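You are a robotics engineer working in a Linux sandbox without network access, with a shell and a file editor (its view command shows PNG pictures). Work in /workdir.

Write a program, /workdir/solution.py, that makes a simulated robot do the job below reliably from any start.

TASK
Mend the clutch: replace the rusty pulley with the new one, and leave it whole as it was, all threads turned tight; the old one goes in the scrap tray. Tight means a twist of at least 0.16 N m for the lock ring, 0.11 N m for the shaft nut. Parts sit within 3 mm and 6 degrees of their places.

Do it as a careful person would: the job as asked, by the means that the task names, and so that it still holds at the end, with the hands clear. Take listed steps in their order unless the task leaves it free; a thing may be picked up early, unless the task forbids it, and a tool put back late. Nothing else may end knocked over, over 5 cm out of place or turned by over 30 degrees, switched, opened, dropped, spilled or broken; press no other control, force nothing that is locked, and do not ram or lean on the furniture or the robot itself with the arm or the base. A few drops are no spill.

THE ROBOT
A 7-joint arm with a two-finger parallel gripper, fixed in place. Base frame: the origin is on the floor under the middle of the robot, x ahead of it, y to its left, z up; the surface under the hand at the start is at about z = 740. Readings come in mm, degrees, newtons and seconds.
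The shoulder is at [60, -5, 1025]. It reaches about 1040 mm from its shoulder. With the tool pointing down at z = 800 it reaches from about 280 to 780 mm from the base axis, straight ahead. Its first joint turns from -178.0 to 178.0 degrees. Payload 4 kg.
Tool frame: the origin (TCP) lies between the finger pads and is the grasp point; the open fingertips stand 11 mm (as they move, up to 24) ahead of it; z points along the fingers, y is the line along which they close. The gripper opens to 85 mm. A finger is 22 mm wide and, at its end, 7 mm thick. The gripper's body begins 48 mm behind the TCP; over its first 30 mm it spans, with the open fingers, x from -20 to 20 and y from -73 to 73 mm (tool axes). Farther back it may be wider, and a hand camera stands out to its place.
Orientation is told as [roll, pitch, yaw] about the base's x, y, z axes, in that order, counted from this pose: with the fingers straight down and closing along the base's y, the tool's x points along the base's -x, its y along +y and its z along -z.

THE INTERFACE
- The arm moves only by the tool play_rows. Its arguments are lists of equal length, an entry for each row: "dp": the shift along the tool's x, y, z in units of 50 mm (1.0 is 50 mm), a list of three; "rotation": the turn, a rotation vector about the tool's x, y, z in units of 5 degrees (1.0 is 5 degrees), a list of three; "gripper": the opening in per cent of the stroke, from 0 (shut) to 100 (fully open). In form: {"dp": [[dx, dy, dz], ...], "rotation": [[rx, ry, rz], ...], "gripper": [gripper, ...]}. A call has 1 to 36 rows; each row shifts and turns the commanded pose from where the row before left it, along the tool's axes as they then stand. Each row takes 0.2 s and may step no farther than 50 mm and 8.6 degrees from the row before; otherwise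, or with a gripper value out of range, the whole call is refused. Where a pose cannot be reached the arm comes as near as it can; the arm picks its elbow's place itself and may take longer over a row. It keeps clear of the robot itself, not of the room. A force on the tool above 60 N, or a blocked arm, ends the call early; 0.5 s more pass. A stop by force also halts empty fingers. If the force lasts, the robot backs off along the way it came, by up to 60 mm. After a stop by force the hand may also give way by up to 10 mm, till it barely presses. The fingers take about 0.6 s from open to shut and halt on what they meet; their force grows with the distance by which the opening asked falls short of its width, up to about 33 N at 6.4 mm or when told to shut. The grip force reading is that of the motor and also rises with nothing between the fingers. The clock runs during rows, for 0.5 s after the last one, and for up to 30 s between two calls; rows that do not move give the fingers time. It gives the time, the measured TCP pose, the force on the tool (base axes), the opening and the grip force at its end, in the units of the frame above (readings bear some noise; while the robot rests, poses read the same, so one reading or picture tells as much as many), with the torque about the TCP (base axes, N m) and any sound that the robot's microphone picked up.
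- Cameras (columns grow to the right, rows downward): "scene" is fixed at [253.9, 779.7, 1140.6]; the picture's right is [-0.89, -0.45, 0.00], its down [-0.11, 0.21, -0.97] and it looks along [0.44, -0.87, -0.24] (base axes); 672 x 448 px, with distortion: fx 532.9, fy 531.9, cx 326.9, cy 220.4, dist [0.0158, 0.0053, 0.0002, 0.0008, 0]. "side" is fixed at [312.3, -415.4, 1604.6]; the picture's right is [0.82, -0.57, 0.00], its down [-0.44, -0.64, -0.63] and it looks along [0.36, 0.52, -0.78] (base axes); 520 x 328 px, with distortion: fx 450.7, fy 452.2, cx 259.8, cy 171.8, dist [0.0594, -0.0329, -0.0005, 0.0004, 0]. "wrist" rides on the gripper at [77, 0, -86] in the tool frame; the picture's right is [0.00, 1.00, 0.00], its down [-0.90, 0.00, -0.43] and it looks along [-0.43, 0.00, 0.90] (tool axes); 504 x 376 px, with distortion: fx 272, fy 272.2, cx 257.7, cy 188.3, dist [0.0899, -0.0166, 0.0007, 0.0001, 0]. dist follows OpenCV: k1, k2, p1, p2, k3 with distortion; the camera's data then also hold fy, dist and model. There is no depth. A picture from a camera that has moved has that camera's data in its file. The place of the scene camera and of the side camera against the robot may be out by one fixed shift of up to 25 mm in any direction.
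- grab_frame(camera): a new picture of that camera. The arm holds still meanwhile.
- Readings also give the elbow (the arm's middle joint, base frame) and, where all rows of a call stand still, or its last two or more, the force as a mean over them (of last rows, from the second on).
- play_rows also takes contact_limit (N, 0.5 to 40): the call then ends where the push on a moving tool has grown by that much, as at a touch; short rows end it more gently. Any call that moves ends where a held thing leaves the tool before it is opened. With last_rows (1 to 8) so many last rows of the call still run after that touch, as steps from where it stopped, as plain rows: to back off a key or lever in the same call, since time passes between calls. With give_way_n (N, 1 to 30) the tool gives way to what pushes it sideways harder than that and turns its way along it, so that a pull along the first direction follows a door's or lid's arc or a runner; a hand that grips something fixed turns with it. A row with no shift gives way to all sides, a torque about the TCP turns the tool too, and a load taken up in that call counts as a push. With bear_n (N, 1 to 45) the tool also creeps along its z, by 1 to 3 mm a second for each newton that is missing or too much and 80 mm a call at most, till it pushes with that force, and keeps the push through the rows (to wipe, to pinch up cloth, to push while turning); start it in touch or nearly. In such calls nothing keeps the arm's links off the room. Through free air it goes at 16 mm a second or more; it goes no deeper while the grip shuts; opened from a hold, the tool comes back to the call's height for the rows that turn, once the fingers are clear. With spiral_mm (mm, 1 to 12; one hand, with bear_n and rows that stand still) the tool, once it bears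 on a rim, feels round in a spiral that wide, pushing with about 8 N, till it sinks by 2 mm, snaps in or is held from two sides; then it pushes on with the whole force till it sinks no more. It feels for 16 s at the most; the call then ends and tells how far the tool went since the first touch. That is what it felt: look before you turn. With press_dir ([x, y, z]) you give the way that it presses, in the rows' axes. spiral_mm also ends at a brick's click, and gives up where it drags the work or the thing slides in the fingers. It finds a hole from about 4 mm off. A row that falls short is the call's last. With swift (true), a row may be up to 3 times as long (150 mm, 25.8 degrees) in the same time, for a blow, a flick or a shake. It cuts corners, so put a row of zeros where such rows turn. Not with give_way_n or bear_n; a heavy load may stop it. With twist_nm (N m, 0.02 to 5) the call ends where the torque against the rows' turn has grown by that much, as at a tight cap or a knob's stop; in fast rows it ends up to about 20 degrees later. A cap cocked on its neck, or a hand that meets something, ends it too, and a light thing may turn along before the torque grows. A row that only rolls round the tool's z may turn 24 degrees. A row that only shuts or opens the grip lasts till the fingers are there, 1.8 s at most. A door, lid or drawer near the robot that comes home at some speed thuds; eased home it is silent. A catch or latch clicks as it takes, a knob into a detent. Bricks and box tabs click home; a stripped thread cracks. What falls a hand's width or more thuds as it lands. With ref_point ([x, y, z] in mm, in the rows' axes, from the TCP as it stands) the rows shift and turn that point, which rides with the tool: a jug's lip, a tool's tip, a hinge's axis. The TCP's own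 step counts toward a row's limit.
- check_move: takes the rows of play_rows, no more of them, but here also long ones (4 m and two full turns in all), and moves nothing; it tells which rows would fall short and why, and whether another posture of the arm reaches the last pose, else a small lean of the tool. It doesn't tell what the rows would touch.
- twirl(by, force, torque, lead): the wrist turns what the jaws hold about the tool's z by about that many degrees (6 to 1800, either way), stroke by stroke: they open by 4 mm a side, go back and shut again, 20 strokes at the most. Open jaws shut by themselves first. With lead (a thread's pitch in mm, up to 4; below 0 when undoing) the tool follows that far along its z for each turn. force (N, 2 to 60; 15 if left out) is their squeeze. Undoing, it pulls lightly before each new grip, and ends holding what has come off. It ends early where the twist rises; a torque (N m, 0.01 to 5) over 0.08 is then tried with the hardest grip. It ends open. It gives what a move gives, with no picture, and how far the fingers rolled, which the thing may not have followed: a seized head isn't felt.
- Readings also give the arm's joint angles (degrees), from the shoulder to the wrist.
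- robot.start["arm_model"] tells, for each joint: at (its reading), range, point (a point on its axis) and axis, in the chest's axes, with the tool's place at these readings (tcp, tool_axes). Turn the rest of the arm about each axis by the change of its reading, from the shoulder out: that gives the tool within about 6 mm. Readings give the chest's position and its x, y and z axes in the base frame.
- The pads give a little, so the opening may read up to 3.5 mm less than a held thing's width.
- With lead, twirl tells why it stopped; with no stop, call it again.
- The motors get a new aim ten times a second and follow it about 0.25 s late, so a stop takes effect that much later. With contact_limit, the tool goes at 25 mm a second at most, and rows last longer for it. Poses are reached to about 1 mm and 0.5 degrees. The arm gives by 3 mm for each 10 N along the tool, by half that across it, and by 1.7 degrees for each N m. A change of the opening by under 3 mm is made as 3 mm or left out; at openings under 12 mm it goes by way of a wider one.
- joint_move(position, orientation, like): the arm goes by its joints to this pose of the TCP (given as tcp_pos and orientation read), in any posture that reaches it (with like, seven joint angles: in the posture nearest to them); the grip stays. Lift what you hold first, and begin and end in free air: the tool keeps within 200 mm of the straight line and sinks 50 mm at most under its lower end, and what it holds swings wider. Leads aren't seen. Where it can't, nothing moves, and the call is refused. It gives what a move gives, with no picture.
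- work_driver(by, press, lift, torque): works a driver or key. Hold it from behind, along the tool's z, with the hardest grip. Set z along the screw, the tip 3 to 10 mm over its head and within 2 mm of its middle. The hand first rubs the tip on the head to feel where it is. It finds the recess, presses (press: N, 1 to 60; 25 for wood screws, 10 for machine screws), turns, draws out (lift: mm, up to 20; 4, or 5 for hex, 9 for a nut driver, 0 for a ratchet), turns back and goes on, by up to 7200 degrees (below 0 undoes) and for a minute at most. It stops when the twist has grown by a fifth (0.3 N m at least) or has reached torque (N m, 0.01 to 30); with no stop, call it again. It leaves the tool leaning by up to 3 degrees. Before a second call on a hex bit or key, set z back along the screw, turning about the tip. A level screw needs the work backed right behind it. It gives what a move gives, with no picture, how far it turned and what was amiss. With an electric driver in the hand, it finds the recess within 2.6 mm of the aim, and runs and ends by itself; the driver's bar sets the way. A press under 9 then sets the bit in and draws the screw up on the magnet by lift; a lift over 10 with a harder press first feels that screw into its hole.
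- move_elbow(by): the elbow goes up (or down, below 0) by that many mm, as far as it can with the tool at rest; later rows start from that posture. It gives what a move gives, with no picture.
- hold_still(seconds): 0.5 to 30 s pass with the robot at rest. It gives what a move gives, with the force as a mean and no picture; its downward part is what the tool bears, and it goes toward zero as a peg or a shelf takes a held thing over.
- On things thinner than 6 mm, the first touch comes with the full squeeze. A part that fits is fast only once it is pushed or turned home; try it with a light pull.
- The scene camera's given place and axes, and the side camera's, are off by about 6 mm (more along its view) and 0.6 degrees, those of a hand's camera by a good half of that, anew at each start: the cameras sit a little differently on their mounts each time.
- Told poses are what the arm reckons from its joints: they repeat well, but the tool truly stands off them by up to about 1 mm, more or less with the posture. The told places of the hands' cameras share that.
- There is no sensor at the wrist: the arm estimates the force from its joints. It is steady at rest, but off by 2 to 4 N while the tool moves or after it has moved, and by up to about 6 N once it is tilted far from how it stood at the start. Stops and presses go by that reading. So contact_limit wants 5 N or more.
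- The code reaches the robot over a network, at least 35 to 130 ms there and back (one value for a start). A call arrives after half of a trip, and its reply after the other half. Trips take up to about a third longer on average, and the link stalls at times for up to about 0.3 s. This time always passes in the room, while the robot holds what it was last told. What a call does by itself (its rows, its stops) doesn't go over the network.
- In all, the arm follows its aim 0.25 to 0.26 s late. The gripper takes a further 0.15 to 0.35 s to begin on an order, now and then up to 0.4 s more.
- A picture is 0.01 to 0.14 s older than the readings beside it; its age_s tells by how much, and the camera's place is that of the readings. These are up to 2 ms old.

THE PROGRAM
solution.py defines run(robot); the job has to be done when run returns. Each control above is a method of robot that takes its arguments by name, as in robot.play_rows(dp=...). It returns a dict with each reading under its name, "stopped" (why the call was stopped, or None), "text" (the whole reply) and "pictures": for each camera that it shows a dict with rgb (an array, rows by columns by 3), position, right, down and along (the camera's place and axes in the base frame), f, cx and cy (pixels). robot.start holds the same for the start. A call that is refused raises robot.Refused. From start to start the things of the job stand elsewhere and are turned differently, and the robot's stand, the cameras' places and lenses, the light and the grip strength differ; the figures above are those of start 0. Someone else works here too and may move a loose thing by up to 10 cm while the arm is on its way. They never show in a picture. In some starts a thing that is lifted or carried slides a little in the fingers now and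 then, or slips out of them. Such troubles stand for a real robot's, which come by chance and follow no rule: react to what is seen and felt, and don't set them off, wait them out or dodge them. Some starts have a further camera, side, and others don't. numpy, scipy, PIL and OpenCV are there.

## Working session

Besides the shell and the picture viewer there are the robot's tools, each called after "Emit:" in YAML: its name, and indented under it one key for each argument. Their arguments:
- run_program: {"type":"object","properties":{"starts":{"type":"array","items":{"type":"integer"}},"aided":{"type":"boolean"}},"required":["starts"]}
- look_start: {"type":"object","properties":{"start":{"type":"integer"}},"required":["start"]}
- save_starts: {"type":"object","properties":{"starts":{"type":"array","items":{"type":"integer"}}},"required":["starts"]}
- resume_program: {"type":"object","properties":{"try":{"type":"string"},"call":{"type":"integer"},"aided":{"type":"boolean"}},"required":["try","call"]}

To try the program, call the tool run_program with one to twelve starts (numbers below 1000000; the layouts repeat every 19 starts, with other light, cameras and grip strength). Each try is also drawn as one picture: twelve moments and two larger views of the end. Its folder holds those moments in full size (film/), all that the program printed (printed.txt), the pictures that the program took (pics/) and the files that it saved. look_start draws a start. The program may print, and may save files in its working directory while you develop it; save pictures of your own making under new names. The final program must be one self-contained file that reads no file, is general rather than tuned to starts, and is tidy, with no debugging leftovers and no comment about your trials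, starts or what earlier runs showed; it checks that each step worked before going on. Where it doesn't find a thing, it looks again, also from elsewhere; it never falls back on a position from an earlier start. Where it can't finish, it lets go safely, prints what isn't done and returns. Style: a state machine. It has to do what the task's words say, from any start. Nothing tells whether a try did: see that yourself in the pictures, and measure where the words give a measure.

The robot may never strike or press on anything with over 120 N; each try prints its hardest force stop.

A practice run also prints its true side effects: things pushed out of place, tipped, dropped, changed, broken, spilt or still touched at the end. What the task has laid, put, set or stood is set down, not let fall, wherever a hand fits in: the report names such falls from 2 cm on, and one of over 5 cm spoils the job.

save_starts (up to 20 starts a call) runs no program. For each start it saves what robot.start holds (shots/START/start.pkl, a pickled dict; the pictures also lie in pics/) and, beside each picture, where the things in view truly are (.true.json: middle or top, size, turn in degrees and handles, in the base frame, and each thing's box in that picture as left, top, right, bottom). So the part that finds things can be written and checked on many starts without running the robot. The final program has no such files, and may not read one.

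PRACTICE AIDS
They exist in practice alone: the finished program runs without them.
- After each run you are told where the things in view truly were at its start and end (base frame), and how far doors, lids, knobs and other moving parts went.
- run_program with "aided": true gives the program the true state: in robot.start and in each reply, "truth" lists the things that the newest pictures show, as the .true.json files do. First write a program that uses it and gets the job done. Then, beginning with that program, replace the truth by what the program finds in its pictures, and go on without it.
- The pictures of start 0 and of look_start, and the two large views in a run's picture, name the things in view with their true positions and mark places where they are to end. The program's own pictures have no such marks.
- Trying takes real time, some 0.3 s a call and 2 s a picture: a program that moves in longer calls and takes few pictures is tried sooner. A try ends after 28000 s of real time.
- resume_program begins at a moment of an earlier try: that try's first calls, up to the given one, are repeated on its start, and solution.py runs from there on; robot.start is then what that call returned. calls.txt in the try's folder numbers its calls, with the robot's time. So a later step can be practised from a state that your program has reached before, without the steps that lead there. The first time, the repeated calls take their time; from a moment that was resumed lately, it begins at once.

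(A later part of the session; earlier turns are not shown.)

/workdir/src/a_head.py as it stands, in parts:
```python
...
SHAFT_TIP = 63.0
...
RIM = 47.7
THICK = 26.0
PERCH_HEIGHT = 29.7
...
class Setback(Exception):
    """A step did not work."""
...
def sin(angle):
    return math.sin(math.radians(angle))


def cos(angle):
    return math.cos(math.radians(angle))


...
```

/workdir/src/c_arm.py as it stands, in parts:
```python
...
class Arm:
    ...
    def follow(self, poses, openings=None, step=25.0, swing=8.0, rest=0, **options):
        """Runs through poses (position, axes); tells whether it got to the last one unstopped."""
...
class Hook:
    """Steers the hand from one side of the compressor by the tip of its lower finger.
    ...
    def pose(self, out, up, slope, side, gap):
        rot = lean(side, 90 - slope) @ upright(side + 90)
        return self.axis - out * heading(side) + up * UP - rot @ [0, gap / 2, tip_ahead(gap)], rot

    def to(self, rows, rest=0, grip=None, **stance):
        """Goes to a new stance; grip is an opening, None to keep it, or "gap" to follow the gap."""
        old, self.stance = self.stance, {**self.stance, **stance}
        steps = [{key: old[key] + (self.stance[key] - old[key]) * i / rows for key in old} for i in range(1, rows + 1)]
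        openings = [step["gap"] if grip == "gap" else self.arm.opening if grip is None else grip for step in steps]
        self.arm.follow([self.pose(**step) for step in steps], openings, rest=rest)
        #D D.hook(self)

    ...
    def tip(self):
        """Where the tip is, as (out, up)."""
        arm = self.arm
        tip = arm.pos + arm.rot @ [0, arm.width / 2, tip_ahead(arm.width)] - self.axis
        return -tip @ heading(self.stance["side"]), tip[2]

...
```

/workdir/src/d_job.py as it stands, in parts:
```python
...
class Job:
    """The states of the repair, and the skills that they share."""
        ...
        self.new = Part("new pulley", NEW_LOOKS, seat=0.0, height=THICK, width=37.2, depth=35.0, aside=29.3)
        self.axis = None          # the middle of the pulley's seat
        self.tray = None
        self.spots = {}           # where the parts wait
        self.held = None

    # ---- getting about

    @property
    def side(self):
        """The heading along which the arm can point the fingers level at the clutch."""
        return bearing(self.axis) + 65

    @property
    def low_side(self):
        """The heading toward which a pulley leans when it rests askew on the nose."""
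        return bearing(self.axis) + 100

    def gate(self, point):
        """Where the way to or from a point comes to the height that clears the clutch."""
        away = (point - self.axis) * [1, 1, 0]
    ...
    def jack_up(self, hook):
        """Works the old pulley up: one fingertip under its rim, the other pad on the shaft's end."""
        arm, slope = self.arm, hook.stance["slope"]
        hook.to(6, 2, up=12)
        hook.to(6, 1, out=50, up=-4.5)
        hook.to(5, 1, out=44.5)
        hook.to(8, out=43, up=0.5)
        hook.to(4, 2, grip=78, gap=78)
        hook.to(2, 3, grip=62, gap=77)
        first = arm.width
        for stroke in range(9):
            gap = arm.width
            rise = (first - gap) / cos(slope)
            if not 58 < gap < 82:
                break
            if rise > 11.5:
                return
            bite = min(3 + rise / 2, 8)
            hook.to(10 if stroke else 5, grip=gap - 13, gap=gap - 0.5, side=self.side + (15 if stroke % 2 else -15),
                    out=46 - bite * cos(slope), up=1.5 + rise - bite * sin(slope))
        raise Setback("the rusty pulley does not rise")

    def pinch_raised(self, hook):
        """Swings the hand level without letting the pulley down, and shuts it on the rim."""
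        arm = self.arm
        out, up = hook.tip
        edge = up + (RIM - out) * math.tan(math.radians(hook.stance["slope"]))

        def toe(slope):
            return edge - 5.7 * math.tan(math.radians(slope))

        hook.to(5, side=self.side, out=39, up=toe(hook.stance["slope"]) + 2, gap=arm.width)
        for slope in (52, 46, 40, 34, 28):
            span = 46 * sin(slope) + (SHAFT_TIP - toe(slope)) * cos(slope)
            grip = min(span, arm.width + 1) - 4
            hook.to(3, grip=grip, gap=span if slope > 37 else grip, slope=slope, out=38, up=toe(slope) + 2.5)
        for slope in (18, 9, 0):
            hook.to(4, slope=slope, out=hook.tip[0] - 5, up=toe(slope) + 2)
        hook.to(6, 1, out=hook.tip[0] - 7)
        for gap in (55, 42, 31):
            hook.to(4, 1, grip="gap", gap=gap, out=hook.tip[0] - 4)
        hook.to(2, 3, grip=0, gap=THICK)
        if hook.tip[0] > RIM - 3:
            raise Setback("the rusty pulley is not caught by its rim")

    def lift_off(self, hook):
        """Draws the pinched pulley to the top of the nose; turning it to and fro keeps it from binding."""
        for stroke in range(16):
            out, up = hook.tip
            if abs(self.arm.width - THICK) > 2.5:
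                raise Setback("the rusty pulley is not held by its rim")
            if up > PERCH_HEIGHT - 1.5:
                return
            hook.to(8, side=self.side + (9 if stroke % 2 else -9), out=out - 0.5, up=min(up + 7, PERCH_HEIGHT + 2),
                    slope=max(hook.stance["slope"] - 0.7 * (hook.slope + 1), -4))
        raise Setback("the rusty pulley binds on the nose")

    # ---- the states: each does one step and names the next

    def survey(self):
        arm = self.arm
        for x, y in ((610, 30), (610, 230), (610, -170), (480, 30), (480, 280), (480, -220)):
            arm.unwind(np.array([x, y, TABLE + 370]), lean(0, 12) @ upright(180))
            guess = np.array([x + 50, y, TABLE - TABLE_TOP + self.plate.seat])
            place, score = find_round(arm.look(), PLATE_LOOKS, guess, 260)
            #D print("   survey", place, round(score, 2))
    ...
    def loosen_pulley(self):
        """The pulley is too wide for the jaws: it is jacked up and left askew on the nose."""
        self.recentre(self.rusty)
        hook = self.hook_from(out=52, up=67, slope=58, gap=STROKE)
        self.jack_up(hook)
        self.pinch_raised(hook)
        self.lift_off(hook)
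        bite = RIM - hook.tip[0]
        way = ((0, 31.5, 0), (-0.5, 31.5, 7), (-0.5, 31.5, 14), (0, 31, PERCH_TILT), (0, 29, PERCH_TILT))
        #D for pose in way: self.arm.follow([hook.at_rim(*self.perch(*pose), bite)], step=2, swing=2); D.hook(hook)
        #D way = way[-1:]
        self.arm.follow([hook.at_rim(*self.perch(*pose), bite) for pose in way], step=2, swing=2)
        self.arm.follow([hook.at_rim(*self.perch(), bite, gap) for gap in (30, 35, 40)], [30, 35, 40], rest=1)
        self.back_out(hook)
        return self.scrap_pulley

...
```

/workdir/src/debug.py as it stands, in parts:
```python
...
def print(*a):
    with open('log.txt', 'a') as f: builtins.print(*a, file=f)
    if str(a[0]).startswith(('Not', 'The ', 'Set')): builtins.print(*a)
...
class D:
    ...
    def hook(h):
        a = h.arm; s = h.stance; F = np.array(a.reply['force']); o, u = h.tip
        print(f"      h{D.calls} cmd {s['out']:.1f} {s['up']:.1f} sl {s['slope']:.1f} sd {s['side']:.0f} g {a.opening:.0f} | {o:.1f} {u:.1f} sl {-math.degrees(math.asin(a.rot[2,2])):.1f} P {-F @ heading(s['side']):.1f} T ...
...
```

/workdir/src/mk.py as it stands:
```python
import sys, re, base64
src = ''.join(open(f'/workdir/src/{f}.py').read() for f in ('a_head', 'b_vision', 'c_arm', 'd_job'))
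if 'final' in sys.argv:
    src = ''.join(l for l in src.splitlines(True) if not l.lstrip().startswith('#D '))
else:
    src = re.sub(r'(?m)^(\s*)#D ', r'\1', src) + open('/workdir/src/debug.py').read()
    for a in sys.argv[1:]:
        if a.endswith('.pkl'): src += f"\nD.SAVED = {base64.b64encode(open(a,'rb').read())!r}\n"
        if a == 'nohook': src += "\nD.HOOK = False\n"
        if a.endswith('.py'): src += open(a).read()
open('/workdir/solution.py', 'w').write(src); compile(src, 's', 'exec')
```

```bash
cd /workdir; cut -c1-210 runs/039_start1/log.txt
```

```text
== loosen_pulley call 93 t=0 axis [711.5 -20.3 853.5] new [772, 137, 762] y-21 t0 | drive [466, -152, 753] y-90 t0 | lock [464, 97, 744] y-100 t0 | shaft [465, -28, 744] y-90 t0 | rusty [711, -19, 875] y-83 t1 
      h94 cmd 41.5 13.0 sl 0.0 sd 63 g 0 | 41.8 10.2 sl 0.6 P 4.3 T -1.2 Fz -3.3 M 0.35 w 25.8 gf 24.8 | rusty [711, -19, 875] y-83 t2 | small [711, -19, 833] y-90 t0
      h96 cmd 41.5 14.2 sl 5.0 sd 63 g 0 | 41.8 9.9 sl 4.9 P 3.2 T -2.6 Fz -8.3 M -0.32 w 25.8 gf 24.8 | rusty [711, -19, 875] y-83 t2 | small [711, -19, 833] y-90 t0
      h98 cmd 41.5 14.2 sl -7.0 sd 63 g 0 | 42.5 11.0 sl -5.8 P 3.9 T -1.8 Fz -2.7 M 0.83 w 25.8 gf 25.4 | rusty [711, -19, 875] y-84 t2 | small [711, -19, 833] y-90 t0
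      h100 cmd 41.5 16.5 sl 5.0 sd 63 g 0 | 42.4 10.6 sl 5.5 P 4.5 T -2.6 Fz -19.7 M -0.24 w 25.8 gf 24.5 | rusty [711, -19, 876] y-84 t2 | small [711, -19, 833] y-90 t0
      h102 cmd 41.5 16.5 sl -7.0 sd 63 g 0 | 42.6 18.8 sl -6.0 P 6.6 T 0.9 Fz -3.8 M 0.68 w 25.8 gf 24.6 | rusty [711, -20, 885] y-84 t1 | small [711, -19, 833] y-90 t0
      h104 cmd 41.5 24.3 sl 5.0 sd 63 g 0 | 42.5 19.6 sl 5.5 P 6.4 T -0.6 Fz -12.8 M 0.30 w 25.8 gf 24.9 | rusty [711, -19, 883] y-84 t3 | small [711, -19, 833] y-90 t0
      h106 cmd 41.5 24.3 sl -7.0 sd 63 g 0 | 41.4 24.6 sl -6.5 P 3.9 T 1.8 Fz -5.2 M 0.50 w 25.8 gf 25.2 | rusty [711, -19, 892] y-84 t2 | small [711, -19, 833] y-90 t0
      h108 cmd 41.5 31.6 sl 5.0 sd 63 g 0 | 42.2 27.5 sl 5.3 P 5.2 T -3.3 Fz -11.6 M 0.09 w 25.8 gf 24.6 | rusty [712, -18, 889] y-84 t6 | small [711, -19, 833] y-90 t0
      h110 cmd 41.5 31.6 sl -7.0 sd 63 g 0 | 41.3 30.8 sl -6.2 P 5.4 T 1.1 Fz -5.4 M 0.46 w 25.8 gf 25.1 | rusty [711, -19, 898] y-85 t1 | small [711, -19, 833] y-90 t0
Not done: x
== loosen_pulley call 112 t=572.6 axis [711.5 -20.3 853.5] new [772, 137, 762] y-21 t0 | drive [466, -152, 753] y-90 t0 | lock [464, 97, 744] y-100 t0 | shaft [465, -28, 744] y-90 t0 | rusty [711, -19, 898] y-8
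```

```bash
cd /workdir; python3 - <<'E'
p='src/d_job.py'; s=open(p).read()
i=s.index('    def lift_off('); j=s.index('    # ---- the states: each')
s=s[:i]+'''    def lift_off(self, hook):
        """Draws the pinched pulley to the top of the nose; nodding the hand keeps it from binding."""
        out = hook.tip[0] - 0.5
        for _ in range(10):
            up = hook.tip[1]
            if abs(self.arm.width - THICK) > 2.5:
                raise Setback("the rusty pulley is not held by its rim")
            if up > PERCH_HEIGHT - 2:
                return
            hook.to(4, slope=4, out=out, up=min(up + 6, PERCH_HEIGHT + 2))
            hook.to(5, slope=-7)
        raise Setback("the rusty pulley binds on the nose")

'''+s[j:]
s=s.replace("way = ((0, 31.5, 0), (-0.5, 31.5, 7),","way = ((0, 31.5, -3), (-0.5, 31.5, 7),")
open(p,'w').write(s)
p='src/c_arm.py'; s=open(p).read()
s=s.replace('''    @property
    def slope(self):
        return -math.degrees(math.asin(self.arm.rot[2, 2]))

''','')
open(p,'w').write(s)
E
python3 src/mk.py runs/034_start1/s092_loosen_pulley.pkl
```

```text
(no output)
```

Emit:
resume_program:
  try: "034_start1"
  call: 92
  aided: true

```text
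start 1: the program ran to its end; ended at 587 s after 97 calls; force stops 0; side effects: ac worn is still touched; picture: runs/040_start1/film.png
truly, at the start (base frame, mm): new pulley middle [772.0, 136.0, 762.0], turned -21.0 degrees; drive plate middle [711.0, -20.0, 893.0], turned -90.0 degrees; shaft nut middle [711.0, -20.0, 911.0], turned -90.0 degrees; rusty pulley middle [711.0, -20.0, 866.0], turned -90.0 degrees; scrap tray top [731.0, -235.0, 753.0], turned -90.0 degrees
truly, at the end (base frame, mm): new pulley middle [772.0, 137.0, 762.0], turned -21.0 degrees; drive plate middle [466.0, -152.0, 753.0], turned -90.0 degrees; lock ring middle [464.0, 97.0, 744.0], turned -100.0 degrees; shaft nut middle [465.0, -28.0, 744.0], turned -90.0 degrees; rusty pulley middle [711.0, -20.0, 879.0], turned -84.0 degrees; scrap tray top [731.0, -234.0, 753.0], turned -90.0 degrees; small compressor middle [711.0, -20.0, 833.0], turned -90.0 degrees; clutch repair board middle [696.0, -19.0, 744.0], turned -90.0 degrees; scrap tray middle [731.0, -234.0, 763.0], turned -90.0 degrees; clutch leaflet middle [962.0, -22.0, 873.0], turned -91.0 degrees
Not done: the rusty pulley binds on the nose
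```

```bash
cd /workdir; cut -c1-200 runs/040_start1/log.txt | sed -n '26,200p' | grep -v "^   stop: stopped in row .*force on the tool"
```

```text
      h141 cmd 37.7 13.9 sl 0.0 sd 63 g 55 | 42.0 8.5 sl 0.6 P 8.4 T 2.2 Fz -7.6 M 0.27 w 57.4 gf 4.9 | rusty [711, -19, 873] y-85 t1 | small [711, -19, 833] y-90 t0
      h143 cmd 38.0 13.9 sl 0.0 sd 63 g 42 | 41.8 8.7 sl 0.7 P 8.1 T 2.7 Fz -7.7 M 0.32 w 43.7 gf 5.0 | rusty [711, -19, 873] y-85 t1 | small [711, -19, 833] y-90 t0
      h145 cmd 37.8 13.9 sl 0.0 sd 63 g 31 | 41.9 8.8 sl 0.7 P 9.0 T 1.5 Fz -8.0 M 0.15 w 33.1 gf 4.9 | rusty [711, -19, 874] y-85 t1 | small [711, -19, 833] y-90 t0
      h147 cmd 37.8 13.9 sl 0.0 sd 63 g 0 | 41.8 8.8 sl 1.1 P 7.6 T 0.1 Fz -4.2 M 0.26 w 25.8 gf 25.5 | rusty [711, -19, 873] y-85 t1 | small [711, -19, 833] y-90 t0
      h149 cmd 41.3 14.8 sl 4.0 sd 63 g 0 | 41.9 8.5 sl 4.2 P 3.6 T -1.9 Fz -13.2 M -0.05 w 25.8 gf 24.4 | rusty [711, -19, 873] y-85 t1 | small [711, -19, 833] y-90 t0
      h151 cmd 41.3 14.8 sl -7.0 sd 63 g 0 | 42.4 9.1 sl -5.3 P 1.7 T 0.4 Fz -10.6 M 0.67 w 25.8 gf 24.5 | rusty [711, -19, 873] y-85 t1 | small [711, -19, 833] y-90 t0
      h153 cmd 41.3 15.1 sl 4.0 sd 63 g 0 | 42.3 8.7 sl 4.4 P 3.0 T -2.2 Fz -13.1 M -0.08 w 25.8 gf 25.1 | rusty [711, -19, 873] y-85 t1 | small [711, -19, 833] y-90 t0
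      h155 cmd 41.3 15.1 sl -7.0 sd 63 g 0 | 42.6 9.1 sl -5.9 P 2.1 T 1.5 Fz -11.6 M 0.79 w 25.8 gf 24.6 | rusty [711, -19, 874] y-85 t1 | small [711, -19, 833] y-90 t0
      h157 cmd 41.3 15.1 sl 4.0 sd 63 g 0 | 42.5 8.8 sl 4.4 P 4.7 T -1.7 Fz -12.7 M 0.13 w 25.8 gf 25.0 | rusty [711, -19, 874] y-85 t1 | small [711, -19, 833] y-90 t0
      h159 cmd 41.3 15.1 sl -7.0 sd 63 g 0 | 42.5 10.1 sl -5.9 P 2.2 T -0.5 Fz -10.9 M 0.71 w 25.8 gf 24.8 | rusty [711, -19, 874] y-85 t2 | small [711, -19, 833] y-90 t0
      h161 cmd 41.3 16.1 sl 4.0 sd 63 g 0 | 42.7 9.6 sl 4.4 P 4.7 T -2.4 Fz -19.7 M -0.17 w 25.8 gf 24.2 | rusty [711, -19, 874] y-85 t2 | small [711, -19, 833] y-90 t0
      h163 cmd 41.3 16.1 sl -7.0 sd 63 g 0 | 42.7 11.2 sl -5.8 P 2.8 T -0.6 Fz -17.2 M 0.48 w 25.8 gf 25.1 | rusty [711, -19, 875] y-85 t2 | small [711, -20, 833] y-90 t0
      h165 cmd 41.3 17.2 sl 4.0 sd 63 g 0 | 42.8 10.5 sl 4.4 P 3.2 T -3.1 Fz -19.4 M 0.16 w 25.8 gf 25.0 | rusty [711, -19, 875] y-85 t2 | small [711, -20, 833] y-90 t0
      h167 cmd 41.3 17.2 sl -7.0 sd 63 g 0 | 42.6 11.1 sl -5.9 P 2.7 T 0.5 Fz -19.6 M 0.39 w 26.2 gf 25.2 | rusty [711, -19, 876] y-85 t2 | small [711, -20, 833] y-90 t0
      h169 cmd 41.3 17.1 sl 4.0 sd 63 g 0 | 42.7 11.0 sl 4.5 P 1.7 T -2.6 Fz -20.7 M 0.02 w 25.8 gf 24.5 | rusty [711, -19, 876] y-85 t2 | small [711, -20, 833] y-90 t0
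      h171 cmd 41.3 17.1 sl -7.0 sd 63 g 0 | 43.0 13.1 sl -6.1 P 3.3 T 1.4 Fz -15.2 M 0.41 w 26.2 gf 24.9 | rusty [711, -20, 877] y-84 t2 | small [711, -20, 833] y-90 t0
      h173 cmd 41.3 19.1 sl 4.0 sd 63 g 0 | 42.9 12.9 sl 4.6 P 4.1 T -0.7 Fz -18.3 M 0.22 w 25.8 gf 24.2 | rusty [711, -20, 877] y-84 t2 | small [711, -20, 833] y-90 t0
      h175 cmd 41.3 19.1 sl -7.0 sd 63 g 0 | 43.0 13.6 sl -5.6 P 3.3 T -0.2 Fz -17.0 M 0.74 w 25.8 gf 25.6 | rusty [711, -20, 878] y-85 t2 | small [711, -20, 833] y-90 t0
      h177 cmd 41.3 19.6 sl 4.0 sd 63 g 0 | 42.8 13.2 sl 4.4 P 5.0 T -2.7 Fz -18.7 M 0.45 w 25.8 gf 25.1 | rusty [711, -20, 878] y-85 t2 | small [711, -20, 833] y-90 t0
      h179 cmd 41.3 19.6 sl -7.0 sd 63 g 0 | 42.8 14.3 sl -5.8 P 1.0 T 0.2 Fz -16.8 M 0.55 w 25.8 gf 24.5 | rusty [711, -20, 878] y-84 t2 | small [711, -20, 833] y-90 t0
      h181 cmd 41.3 20.3 sl 4.0 sd 63 g 0 | 43.0 13.9 sl 4.6 P 4.5 T -2.9 Fz -21.3 M 0.20 w 25.8 gf 24.8 | rusty [711, -20, 878] y-84 t2 | small [711, -20, 833] y-90 t0
      h183 cmd 41.3 20.3 sl -7.0 sd 63 g 0 | 42.8 14.3 sl -5.7 P 2.1 T -0.1 Fz -17.9 M 0.55 w 25.8 gf 25.1 | rusty [711, -20, 878] y-84 t2 | small [711, -20, 833] y-90 t0
      h185 cmd 41.3 20.3 sl 4.0 sd 63 g 0 | 42.9 14.0 sl 4.3 P 3.9 T -1.6 Fz -20.3 M 0.23 w 25.8 gf 25.4 | rusty [711, -20, 878] y-84 t2 | small [711, -20, 833] y-90 t0
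      h187 cmd 41.3 20.3 sl -7.0 sd 63 g 0 | 42.9 14.7 sl -5.8 P 1.7 T 0.3 Fz -17.1 M 0.71 w 26.2 gf 24.8 | rusty [711, -20, 879] y-84 t2 | small [711, -20, 833] y-90 t0
Not done: the rusty pulley binds on the nose
== loosen_pulley call 189 t=586.2 axis [711.5 -20.3 853.5] new [772, 137, 762] y-21 t0 | drive [466, -152, 753] y-90 t0 | lock [464, 97, 744] y-100 t0 | shaft [465, -28, 744] y-90 t0 | rusty [711, -20
```

```bash
cd /workdir; sed -i "s/gf {a.reply\['gripper_force'\]} |\"/gf {a.reply['gripper_force']} el {a.reply['elbow'][2]:.0f} |\"/" src/debug.py; cat > /tmp/x3.py <<'E'

def jack_up(self, hook):
    arm = self.arm
    hook.to(6, 2, up=12)
    hook.to(6, 1, out=50, up=-4.5)
    hook.to(5, 1, out=44.5)
    hook.to(8, out=43, up=0.5)
    hook.to(4, 2, grip=78, gap=78)
    hook.to(2, 3, grip=62, gap=77)
    def rise():
        th = -math.degrees(math.asin(arm.rot[2, 2]))
        return (51.5 * sin(th) + 63 * cos(th) - arm.width) / cos(th)
    r0 = rise()
    def go(n, slope, h, **kw):
        bite = min(3 + h / 2, 7)
        gap = 51.5 * sin(slope) + (63 - r0 - h) * cos(slope)
        hook.to(n, grip=gap - 13, gap=gap - 0.5, slope=slope, out=46 - bite * cos(slope), up=1.5 + h - bite * sin(slope), **kw)
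    for stroke in range(12):
        h = rise() - r0
        print('   rise', round(h, 1))
        if h > 22: break
        if stroke: go(3, 54, h)
        go(10 if stroke else 5, 60, h + 1.5, side=self.side + (15 if stroke % 2 else -15))
    raise Setback('x')
Job.jack_up = jack_up
E
python3 src/mk.py runs/034_start1/s092_loosen_pulley.pkl /tmp/x3.py
```

```text
(no output)
```

Emit:
resume_program:
  try: "034_start1"
  call: 92
  aided: true

```text
start 1: the program ran to its end; ended at 567 s after 65 calls; force stops 0; side effects: ac body is still touched; ac worn is still touched; picture: runs/041_start1/film.png
truly, at the start (base frame, mm): new pulley middle [772.0, 136.0, 762.0], turned -21.0 degrees; drive plate middle [711.0, -20.0, 893.0], turned -90.0 degrees; shaft nut middle [711.0, -20.0, 911.0], turned -90.0 degrees; rusty pulley middle [711.0, -20.0, 866.0], turned -90.0 degrees; scrap tray top [731.0, -235.0, 753.0], turned -90.0 degrees
truly, at the end (base frame, mm): new pulley middle [772.0, 137.0, 762.0], turned -21.0 degrees; drive plate middle [466.0, -152.0, 753.0], turned -90.0 degrees; lock ring middle [464.0, 97.0, 744.0], turned -100.0 degrees; shaft nut middle [465.0, -28.0, 744.0], turned -90.0 degrees; rusty pulley middle [711.0, -19.0, 878.0], turned -91.0 degrees; scrap tray top [731.0, -234.0, 753.0], turned -90.0 degrees; small compressor middle [711.0, -19.0, 833.0], turned -90.0 degrees; clutch repair board middle [696.0, -19.0, 744.0], turned -90.0 degrees; scrap tray middle [731.0, -234.0, 763.0], turned -90.0 degrees; clutch leaflet middle [962.0, -22.0, 873.0], turned -91.0 degrees
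Not done: x
```

```bash
cd /workdir; cut -c1-200 runs/041_start1/log.txt | sed -n '8,200p' | sed 's/| small.*y/ cy/'
```

```text
      h109 cmd 43.0 0.5 sl 58.0 sd 63 g 62 | 46.3 -2.2 sl 58.3 P 7.5 T 0.0 Fz -3.0 M 0.06 w 76.0 gf 24.5 el 1296 | rusty [711, -20, 866] y-90 t1  cy-90 t0
   rise 0.0
      h111 cmd 44.1 -0.2 sl 60.0 sd 48 g 61 | 46.2 1.3 sl 60.8 P 3.7 T -2.3 Fz 1.4 M 0.43 w 73.0 gf 25.3 el 1328 | rusty [711, -20, 871] y-104 t1  cy-90 t0
   rise 3.8
      h113 cmd 43.1 1.3 sl 54.0 sd 48 g 62 | 44.6 0.1 sl 55.7 P 2.1 T -4.2 Fz -2.0 M 0.92 w 74.9 gf 24.8 el 1327 | rusty [711, -20, 871] y-105 t0  cy-90 t0
      h115 cmd 43.2 1.9 sl 60.0 sd 78 g 60 | 45.3 4.1 sl 60.3 P 7.1 T 4.7 Fz 3.7 M -0.01 w 71.1 gf 22.0 el 1260 | rusty [711, -20, 874] y-77 t1  cy-90 t0
   rise 8.0
      h117 cmd 41.9 3.9 sl 54.0 sd 78 g 60 | 44.2 3.2 sl 55.4 P 5.0 T 1.0 Fz -1.2 M 0.64 w 73.0 gf 25.2 el 1254 | rusty [711, -19, 874] y-75 t1  cy-90 t0
      h119 cmd 42.5 5.0 sl 60.0 sd 48 g 57 | 44.5 5.3 sl 60.2 P 4.5 T -5.1 Fz 0.6 M 0.38 w 69.9 gf 24.9 el 1329 | rusty [711, -20, 875] y-97 t2  cy-90 t0
   rise 10.5
      h121 cmd 41.9 6.4 sl 54.0 sd 48 g 58 | 44.0 5.1 sl 55.2 P 3.8 T -5.5 Fz -1.7 M 0.71 w 71.4 gf 25.0 el 1329 | rusty [711, -20, 875] y-98 t1  cy-90 t0
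      h123 cmd 42.5 7.5 sl 60.0 sd 78 g 56 | 45.5 6.9 sl 60.1 P 6.8 T 6.8 Fz 0.6 M 0.03 w 69.9 gf 25.2 el 1261 | rusty [711, -19, 876] y-77 t2  cy-90 t0
   rise 10.6
      h125 cmd 41.9 6.4 sl 54.0 sd 78 g 58 | 44.6 6.1 sl 55.6 P 4.4 T 3.9 Fz -2.3 M 0.49 w 71.4 gf 24.8 el 1256 | rusty [711, -19, 877] y-73 t1  cy-90 t0
      h127 cmd 42.5 7.5 sl 60.0 sd 48 g 56 | 44.6 7.4 sl 60.0 P 3.9 T -7.4 Fz -0.8 M 0.10 w 69.2 gf 24.6 el 1329 | rusty [711, -20, 877] y-93 t2  cy-90 t0
   rise 12.1
      h129 cmd 41.9 7.9 sl 54.0 sd 48 g 58 | 43.8 7.1 sl 55.5 P 1.9 T -5.6 Fz -1.4 M 0.84 w 70.3 gf 25.0 el 1330 | rusty [711, -19, 877] y-96 t1  cy-90 t0
      h131 cmd 42.5 9.0 sl 60.0 sd 78 g 55 | 45.5 9.2 sl 60.3 P 6.7 T 8.2 Fz 2.4 M 0.09 w 68.8 gf 24.6 el 1263 | rusty [711, -19, 877] y-90 t2  cy-90 t0
   rise 12.7
      h133 cmd 41.9 8.5 sl 54.0 sd 78 g 57 | 43.7 7.7 sl 55.6 P 3.9 T 7.0 Fz -0.6 M 0.76 w 69.9 gf 25.0 el 1254 | rusty [711, -19, 878] y-90 t1  cy-90 t0
      h135 cmd 42.5 9.6 sl 60.0 sd 48 g 55 | 45.6 9.8 sl 60.2 P 5.5 T -5.6 Fz 0.0 M 0.02 w 68.8 gf 24.9 el 1331 | rusty [711, -19, 877] y-97 t2  cy-90 t0
   rise 12.7
      h137 cmd 41.9 8.6 sl 54.0 sd 48 g 57 | 44.7 8.9 sl 55.5 P 1.8 T -7.5 Fz -1.4 M 0.62 w 69.9 gf 24.7 el 1332 | rusty [711, -19, 878] y-97 t1  cy-90 t0
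      h139 cmd 42.5 9.7 sl 60.0 sd 78 g 55 | 45.7 10.3 sl 60.5 P 6.3 T 7.0 Fz 3.4 M 0.17 w 68.4 gf 24.4 el 1264 | rusty [711, -19, 878] y-90 t2  cy-90 t0
   rise 13.4
      h141 cmd 41.9 9.2 sl 54.0 sd 78 g 57 | 44.0 8.2 sl 55.7 P 4.8 T 4.4 Fz -1.7 M 0.45 w 69.9 gf 24.9 el 1256 | rusty [711, -19, 878] y-90 t0  cy-90 t0
      h143 cmd 42.5 10.3 sl 60.0 sd 48 g 55 | 45.6 10.5 sl 60.1 P 4.5 T -5.6 Fz 1.7 M 0.10 w 68.4 gf 24.8 el 1330 | rusty [711, -19, 878] y-96 t2  cy-90 t0
   rise 13.6
      h145 cmd 41.9 9.4 sl 54.0 sd 48 g 57 | 45.1 9.9 sl 55.8 P 2.6 T -5.1 Fz 0.5 M 0.78 w 69.9 gf 25.0 el 1331 | rusty [711, -19, 878] y-97 t1  cy-90 t0
      h147 cmd 42.5 10.5 sl 60.0 sd 78 g 55 | 46.2 11.0 sl 60.4 P 6.7 T 6.9 Fz 3.0 M -0.11 w 68.8 gf 24.6 el 1263 | rusty [711, -19, 878] y-87 t2  cy-90 t0
   rise 12.6
      h149 cmd 41.9 8.5 sl 54.0 sd 78 g 57 | 44.2 7.9 sl 55.5 P 3.6 T 4.7 Fz 0.5 M 0.69 w 70.3 gf 25.0 el 1254 | rusty [711, -19, 878] y-86 t0  cy-90 t0
      h151 cmd 42.5 9.6 sl 60.0 sd 48 g 55 | 45.5 10.1 sl 60.2 P 4.0 T -6.0 Fz -0.3 M -0.12 w 68.8 gf 24.7 el 1330 | rusty [711, -19, 878] y-94 t2  cy-90 t0
   rise 12.7
      h153 cmd 41.9 8.6 sl 54.0 sd 48 g 57 | 44.5 9.1 sl 55.4 P 2.1 T -3.6 Fz 1.3 M 0.75 w 69.9 gf 24.7 el 1331 | rusty [711, -19, 878] y-97 t1  cy-90 t0
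      h155 cmd 42.5 9.7 sl 60.0 sd 78 g 55 | 45.0 10.2 sl 60.2 P 5.3 T 8.3 Fz 4.9 M 0.22 w 68.4 gf 24.9 el 1261 | rusty [711, -19, 878] y-91 t2  cy-90 t0
Not done: x
== loosen_pulley call 157 t=567.0 axis [711.5 -20.3 853.5] new [772, 137, 762] y-21 t0 | drive [466, -152, 753] y-90 t0 | lock [464, 97, 744] y-100 t0 | shaft [465, -28, 744] y-90 t0 | rusty [711, -19
```

```bash
cd /workdir; cat > /tmp/x2.py <<'E'

def loosen_pulley(self):
    arm = self.arm
    hook = Hook(arm, self.axis, side=self.side, out=38, up=13.8, slope=0, gap=THICK)
    arm.aim = hook.pose(**hook.stance); arm.opening = 0
    u = 10.0
    hook.to(3, 1, out=41, up=u, slope=0)
    for i in range(18):
        out, up = hook.tip
        if up > 28: break
        u += 1.2
        hook.to(3, slope=4, up=u)
        hook.to(4, slope=-5.5)
        if u > hook.tip[1] + 6.5: u = hook.tip[1]
    raise Setback('x')
Job.loosen_pulley = loosen_pulley
E
python3 src/mk.py runs/034_start1/s092_loosen_pulley.pkl /tmp/x2.py
```

```text
(no output)
```

Emit:
resume_program:
  try: "037_start1"
  call: 151
  aided: true

```text
start 1: the program ran to its end; ended at 608 s after 68 calls; force stops 0; side effects: ac worn is still touched; picture: runs/042_start1/film.png
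truly, at the start (base frame, mm): new pulley middle [772.0, 136.0, 762.0], turned -21.0 degrees; drive plate middle [711.0, -20.0, 893.0], turned -90.0 degrees; shaft nut middle [711.0, -20.0, 911.0], turned -90.0 degrees; rusty pulley middle [711.0, -20.0, 866.0], turned -90.0 degrees; scrap tray top [731.0, -235.0, 753.0], turned -90.0 degrees
truly, at the end (base frame, mm): new pulley middle [772.0, 137.0, 762.0], turned -21.0 degrees; drive plate middle [466.0, -152.0, 753.0], turned -90.0 degrees; lock ring middle [464.0, 97.0, 744.0], turned -100.0 degrees; shaft nut middle [465.0, -28.0, 744.0], turned -90.0 degrees; rusty pulley middle [711.0, -20.0, 896.0], turned -84.0 degrees; small compressor middle [711.0, -19.0, 833.0], turned -90.0 degrees; clutch repair board middle [696.0, -19.0, 744.0], turned -90.0 degrees; scrap tray middle [731.0, -234.0, 763.0], turned -90.0 degrees; clutch leaflet middle [962.0, -22.0, 873.0], turned -91.0 degrees
Not done: x
```

```bash
cd /workdir; cut -c1-200 runs/042_start1/log.txt | sed 's/| small.*y/ cy/'
```

```text
== loosen_pulley call 93 t=0 axis [711.5 -20.3 853.5] new [772, 137, 762] y-21 t0 | drive [466, -152, 753] y-90 t0 | lock [464, 97, 744] y-100 t0 | shaft [465, -28, 744] y-90 t0 | rusty [711, -19, 875
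      h94 cmd 41.0 10.0 sl 0.0 sd 63 g 0 | 42.0 8.3 sl 0.4 P 6.3 T 0.2 Fz 0.0 M 0.13 w 25.8 gf 24.6 el 1097 | rusty [711, -19, 873] y-83 t1  cy-90 t0
      h96 cmd 41.0 11.2 sl 4.0 sd 63 g 0 | 42.1 8.2 sl 3.7 P 5.1 T -1.9 Fz -2.4 M -0.28 w 25.8 gf 24.6 el 1116 | rusty [711, -19, 873] y-83 t1  cy-90 t0
      h98 cmd 41.0 11.2 sl -5.5 sd 63 g 0 | 42.3 8.9 sl -4.4 P 5.9 T -1.0 Fz -1.0 M 0.42 w 25.8 gf 24.6 el 1071 | rusty [711, -19, 874] y-84 t1  cy-90 t0
      h100 cmd 41.0 12.4 sl 4.0 sd 63 g 0 | 42.3 8.7 sl 3.8 P 6.0 T -3.8 Fz -4.4 M -0.24 w 25.8 gf 25.0 el 1117 | rusty [711, -19, 874] y-84 t1  cy-90 t0
      h102 cmd 41.0 12.4 sl -5.5 sd 63 g 0 | 42.3 10.5 sl -4.6 P 6.4 T -1.0 Fz -1.3 M 0.48 w 25.8 gf 25.0 el 1071 | rusty [711, -20, 876] y-85 t0  cy-90 t0
      h104 cmd 41.0 13.6 sl 4.0 sd 63 g 0 | 42.4 10.9 sl 3.9 P 5.5 T -1.0 Fz -8.8 M -0.30 w 25.8 gf 24.7 el 1118 | rusty [711, -19, 876] y-85 t2  cy-90 t0
      h106 cmd 41.0 13.6 sl -5.5 sd 63 g 0 | 42.2 12.1 sl -4.5 P 8.0 T 1.1 Fz -6.0 M 0.72 w 25.8 gf 24.8 el 1072 | rusty [711, -20, 878] y-85 t1  cy-90 t0
      h108 cmd 41.0 14.8 sl 4.0 sd 63 g 0 | 42.5 13.0 sl 3.8 P 6.7 T -2.2 Fz -7.1 M -0.15 w 25.8 gf 24.8 el 1119 | rusty [711, -19, 877] y-85 t2  cy-90 t0
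      h110 cmd 41.0 14.8 sl -5.5 sd 63 g 0 | 42.2 13.6 sl -4.5 P 6.4 T -2.4 Fz -5.3 M 0.66 w 25.8 gf 24.9 el 1074 | rusty [711, -20, 880] y-85 t1  cy-90 t0
      h112 cmd 41.0 16.0 sl 4.0 sd 63 g 0 | 42.4 14.4 sl 3.7 P 7.1 T -0.6 Fz -6.4 M -0.21 w 25.8 gf 24.9 el 1120 | rusty [711, -19, 879] y-85 t2  cy-90 t0
      h114 cmd 41.0 16.0 sl -5.5 sd 63 g 0 | 42.2 14.2 sl -4.2 P 6.2 T 0.1 Fz -7.7 M 0.70 w 25.8 gf 24.9 el 1076 | rusty [711, -20, 881] y-85 t1  cy-90 t0
      h116 cmd 41.0 17.2 sl 4.0 sd 63 g 0 | 42.1 15.8 sl 4.1 P 7.0 T 0.2 Fz -8.3 M -0.02 w 25.8 gf 24.6 el 1123 | rusty [711, -19, 880] y-85 t2  cy-90 t0
      h118 cmd 41.0 17.2 sl -5.5 sd 63 g 0 | 42.3 15.7 sl -4.5 P 6.1 T -0.2 Fz -5.3 M 0.69 w 25.8 gf 25.0 el 1075 | rusty [711, -20, 882] y-85 t1  cy-90 t0
      h120 cmd 41.0 18.4 sl 4.0 sd 63 g 0 | 42.3 16.4 sl 4.0 P 6.3 T -0.6 Fz -8.8 M -0.31 w 25.8 gf 24.7 el 1123 | rusty [711, -19, 881] y-85 t3  cy-90 t0
      h122 cmd 41.0 18.4 sl -5.5 sd 63 g 0 | 42.0 16.8 sl -4.6 P 7.9 T -1.4 Fz -6.5 M 0.65 w 25.8 gf 24.5 el 1075 | rusty [711, -20, 883] y-85 t1  cy-90 t0
      h124 cmd 41.0 19.6 sl 4.0 sd 63 g 0 | 42.4 18.1 sl 3.8 P 7.4 T -0.2 Fz -5.8 M 0.06 w 25.8 gf 25.4 el 1123 | rusty [711, -19, 882] y-85 t3  cy-90 t0
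      h126 cmd 41.0 19.6 sl -5.5 sd 63 g 0 | 42.0 18.0 sl -4.3 P 7.3 T 0.3 Fz -5.2 M 0.76 w 25.8 gf 24.8 el 1078 | rusty [711, -20, 885] y-85 t2  cy-90 t0
      h128 cmd 41.0 20.8 sl 4.0 sd 63 g 0 | 42.0 19.9 sl 3.9 P 7.5 T 0.2 Fz -7.4 M -0.18 w 25.8 gf 24.8 el 1124 | rusty [711, -19, 883] y-85 t3  cy-90 t0
      h130 cmd 41.0 20.8 sl -5.5 sd 63 g 0 | 42.1 19.5 sl -4.3 P 6.8 T 0.5 Fz -5.1 M 0.80 w 25.8 gf 25.0 el 1078 | rusty [711, -19, 886] y-85 t1  cy-90 t0
      h132 cmd 41.0 22.0 sl 4.0 sd 63 g 0 | 42.0 20.3 sl 4.0 P 8.5 T 0.5 Fz -7.7 M -0.14 w 25.8 gf 24.7 el 1125 | rusty [711, -19, 884] y-85 t3  cy-90 t0
      h134 cmd 41.0 22.0 sl -5.5 sd 63 g 0 | 42.0 20.8 sl -4.5 P 6.3 T 0.1 Fz -5.5 M 0.67 w 25.8 gf 24.9 el 1079 | rusty [711, -19, 887] y-85 t0  cy-90 t0
      h136 cmd 41.0 23.2 sl 4.0 sd 63 g 0 | 41.8 21.4 sl 4.3 P 7.2 T -0.0 Fz -8.8 M -0.19 w 25.8 gf 24.7 el 1128 | rusty [712, -19, 885] y-85 t4  cy-90 t0
      h138 cmd 41.0 23.2 sl -5.5 sd 63 g 0 | 41.2 23.2 sl -4.5 P 5.2 T -0.8 Fz -4.4 M 0.45 w 25.8 gf 24.2 el 1080 | rusty [711, -20, 891] y-85 t3  cy-90 t0
      h140 cmd 41.0 24.4 sl 4.0 sd 63 g 0 | 41.2 23.0 sl 4.1 P 7.2 T -1.0 Fz -6.1 M 0.16 w 25.8 gf 24.6 el 1128 | rusty [712, -19, 886] y-84 t4  cy-90 t0
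      h142 cmd 41.0 24.4 sl -5.5 sd 63 g 0 | 40.5 23.6 sl -4.8 P 4.3 T 0.2 Fz -4.9 M 0.35 w 25.8 gf 24.6 el 1079 | rusty [711, -20, 892] y-84 t3  cy-90 t0
      h144 cmd 41.0 25.6 sl 4.0 sd 63 g 0 | 41.2 23.6 sl 4.2 P 4.6 T -0.2 Fz -9.0 M -0.16 w 25.8 gf 24.5 el 1128 | rusty [712, -19, 887] y-84 t4  cy-90 t0
      h146 cmd 41.0 25.6 sl -5.5 sd 63 g 0 | 40.0 24.4 sl -4.7 P 4.3 T -0.3 Fz -5.2 M 0.49 w 25.8 gf 24.9 el 1080 | rusty [711, -19, 893] y-84 t3  cy-90 t0
      h148 cmd 41.0 26.8 sl 4.0 sd 63 g 0 | 40.9 25.7 sl 4.2 P 6.4 T -0.1 Fz -6.7 M -0.11 w 25.8 gf 25.1 el 1130 | rusty [712, -18, 888] y-84 t5  cy-90 t0
      h150 cmd 41.0 26.8 sl -5.5 sd 63 g 0 | 39.9 25.8 sl -4.6 P 4.5 T 0.3 Fz -5.1 M 0.48 w 25.8 gf 24.9 el 1081 | rusty [711, -19, 894] y-84 t3  cy-90 t0
      h152 cmd 41.0 28.0 sl 4.0 sd 63 g 0 | 40.7 26.5 sl 4.4 P 4.7 T -0.4 Fz -7.5 M -0.06 w 25.8 gf 24.4 el 1132 | rusty [712, -18, 889] y-84 t5  cy-90 t0
      h154 cmd 41.0 28.0 sl -5.5 sd 63 g 0 | 40.4 27.0 sl -4.8 P 2.3 T -0.7 Fz -5.1 M 0.48 w 25.8 gf 24.5 el 1081 | rusty [711, -20, 895] y-84 t4  cy-90 t0
      h156 cmd 41.0 29.2 sl 4.0 sd 63 g 0 | 40.3 28.0 sl 4.6 P 3.5 T -0.4 Fz -7.2 M -0.05 w 25.8 gf 25.1 el 1134 | rusty [712, -18, 890] y-84 t6  cy-90 t0
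      h158 cmd 41.0 29.2 sl -5.5 sd 63 g 0 | 40.3 28.6 sl -4.5 P 3.0 T -1.4 Fz -5.2 M 0.40 w 25.8 gf 24.6 el 1085 | rusty [711, -20, 897] y-84 t3  cy-90 t0
Not done: x
== loosen_pulley call 160 t=607.2 axis [711.5 -20.3 853.5] new [772, 137, 762] y-21 t0 | drive [466, -152, 753] y-90 t0 | lock [464, 97, 744] y-100 t0 | shaft [465, -28, 744] y-90 t0 | rusty [711, -20
```

```bash
cd /workdir; python3 - <<'E'
p='src/c_arm.py'; s=open(p).read()
i=s.index('    def to(self, rows'); j=s.index('    @property\n    def tip(')
s=s[:i]+'''    def plan(self, rows, **stance):
        """The stances on the way to a new one, row by row."""
        old, self.stance = self.stance, {**self.stance, **stance}
        return [{key: old[key] + (self.stance[key] - old[key]) * i / rows for key in old} for i in range(1, rows + 1)]

    def run(self, steps, rest=0, grip=None):
        """Runs through stances; grip is an opening, None to keep it, or "gap" to follow the gap."""
        openings = [step["gap"] if grip == "gap" else self.arm.opening if grip is None else grip for step in steps]
        self.arm.follow([self.pose(**step) for step in steps], openings, rest=rest)
        #D D.hook(self)

    def to(self, rows, rest=0, grip=None, **stance):
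        self.run(self.plan(rows, **stance), rest, grip)

    @property
    def slope(self):
        return -math.degrees(math.asin(self.arm.rot[2, 2]))

'''+s[j:]
open(p,'w').write(s)
p='src/d_job.py'; s=open(p).read()
i=s.index('    def lift_off('); j=s.index('    # ---- the states: each')
s=s[:i]+'''    def lift_off(self, hook):
        """Draws the pinched pulley to the top of the nose; a light pull and a nodding hand keep it from binding."""
        out, goal = hook.tip
        hook.to(3, 1, out=out - 0.8, up=goal)
        for _ in range(12):
            up = hook.tip[1]
            if abs(self.arm.width - THICK) > 2.5:
                raise Setback("the rusty pulley is not held by its rim")
            if up > PERCH_HEIGHT - 3:
                return
            if goal > up + 4:
                goal = up - 1
            steps = []
            for _ in range(4):
                goal = min(goal + 1.2, PERCH_HEIGHT)
                steps += hook.plan(3, slope=4, up=goal) + hook.plan(4, slope=-5.5)
            hook.run(steps)
        raise Setback("the rusty pulley binds on the nose")

'''+s[j:]
i=s.index('        first = arm.width\n'); j=s.index('    def pinch_raised(')
s=s[:i]+'''
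        def span(slope, rise):
            return (RIM + 4) * sin(slope) + (SHAFT_TIP - rise) * cos(slope)

        def shortfall():
            return (span(hook.slope, 0) - arm.width) / cos(hook.slope)

        def stance(slope, rise):
            bite = min(3 + rise / 2, 8)
            return dict(slope=slope, gap=span(slope, rise + zero) - 0.5,
                        out=46 - bite * cos(slope), up=1.5 + rise - bite * sin(slope))

        zero = shortfall()
        for stroke in range(10):
            rise = shortfall() - zero
            #D print("   rise", round(rise, 1), round(zero, 1))
            if not 58 < arm.width < 82:
                break
            if rise > 13 - 0.7 * stroke:
                return
            steps = hook.plan(2, **stance(56.5, rise))
            steps += hook.plan(10 if stroke else 5, side=self.side + (15 if stroke % 2 else -15), **stance(59, rise + 0.5))
            hook.run(steps, grip=arm.width - 13)
        raise Setback("the rusty pulley does not rise")

'''+s[j:]
s=s.replace("        arm, slope = self.arm, hook.stance[\"slope\"]\n","        arm = self.arm\n")
s=s.replace("way = ((0, 31.5, -3), (-0.5, 31.5, 7),","way = ((0, 31, -3), (-0.5, 31.5, 7),")
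open(p,'w').write(s)
E
python3 src/mk.py runs/034_start1/s092_loosen_pulley.pkl
```

```text
(no output)
```

Emit:
resume_program:
  try: "034_start1"
  call: 92
  aided: true

```text
start 1: the program ran to its end; ended at 1222 s after 302 calls; force stops 0; side effects: none; picture: runs/043_start1/film.png
truly, at the start (base frame, mm): new pulley middle [772.0, 136.0, 762.0], turned -21.0 degrees; drive plate middle [711.0, -20.0, 893.0], turned -90.0 degrees; shaft nut middle [711.0, -20.0, 911.0], turned -90.0 degrees; rusty pulley middle [711.0, -20.0, 866.0], turned -90.0 degrees; scrap tray top [731.0, -235.0, 753.0], turned -90.0 degrees
truly, at the end (base frame, mm): new pulley middle [711.0, -20.0, 866.0], turned -114.0 degrees; drive plate middle [711.0, -20.0, 893.0], turned -104.0 degrees; lock ring middle [711.0, -20.0, 884.0], turned -102.0 degrees; shaft nut middle [711.0, -20.0, 911.0], turned -99.0 degrees; rusty pulley middle [736.0, -237.0, 766.0], turned -22.0 degrees; scrap tray top [731.0, -235.0, 753.0], turned -90.0 degrees; small compressor middle [711.0, -20.0, 833.0], turned -90.0 degrees; clutch repair board middle [696.0, -20.0, 744.0], turned -90.0 degrees; clutch leaflet middle [962.0, -22.0, 873.0], turned -91.0 degrees; scrap tray middle [731.0, -235.0, 763.0], turned -90.0 degrees
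The lock ring is down and holds a twist of 0.33 N m.
The shaft nut is down and holds a twist of 0.20 N m.
The clutch is mended.
```

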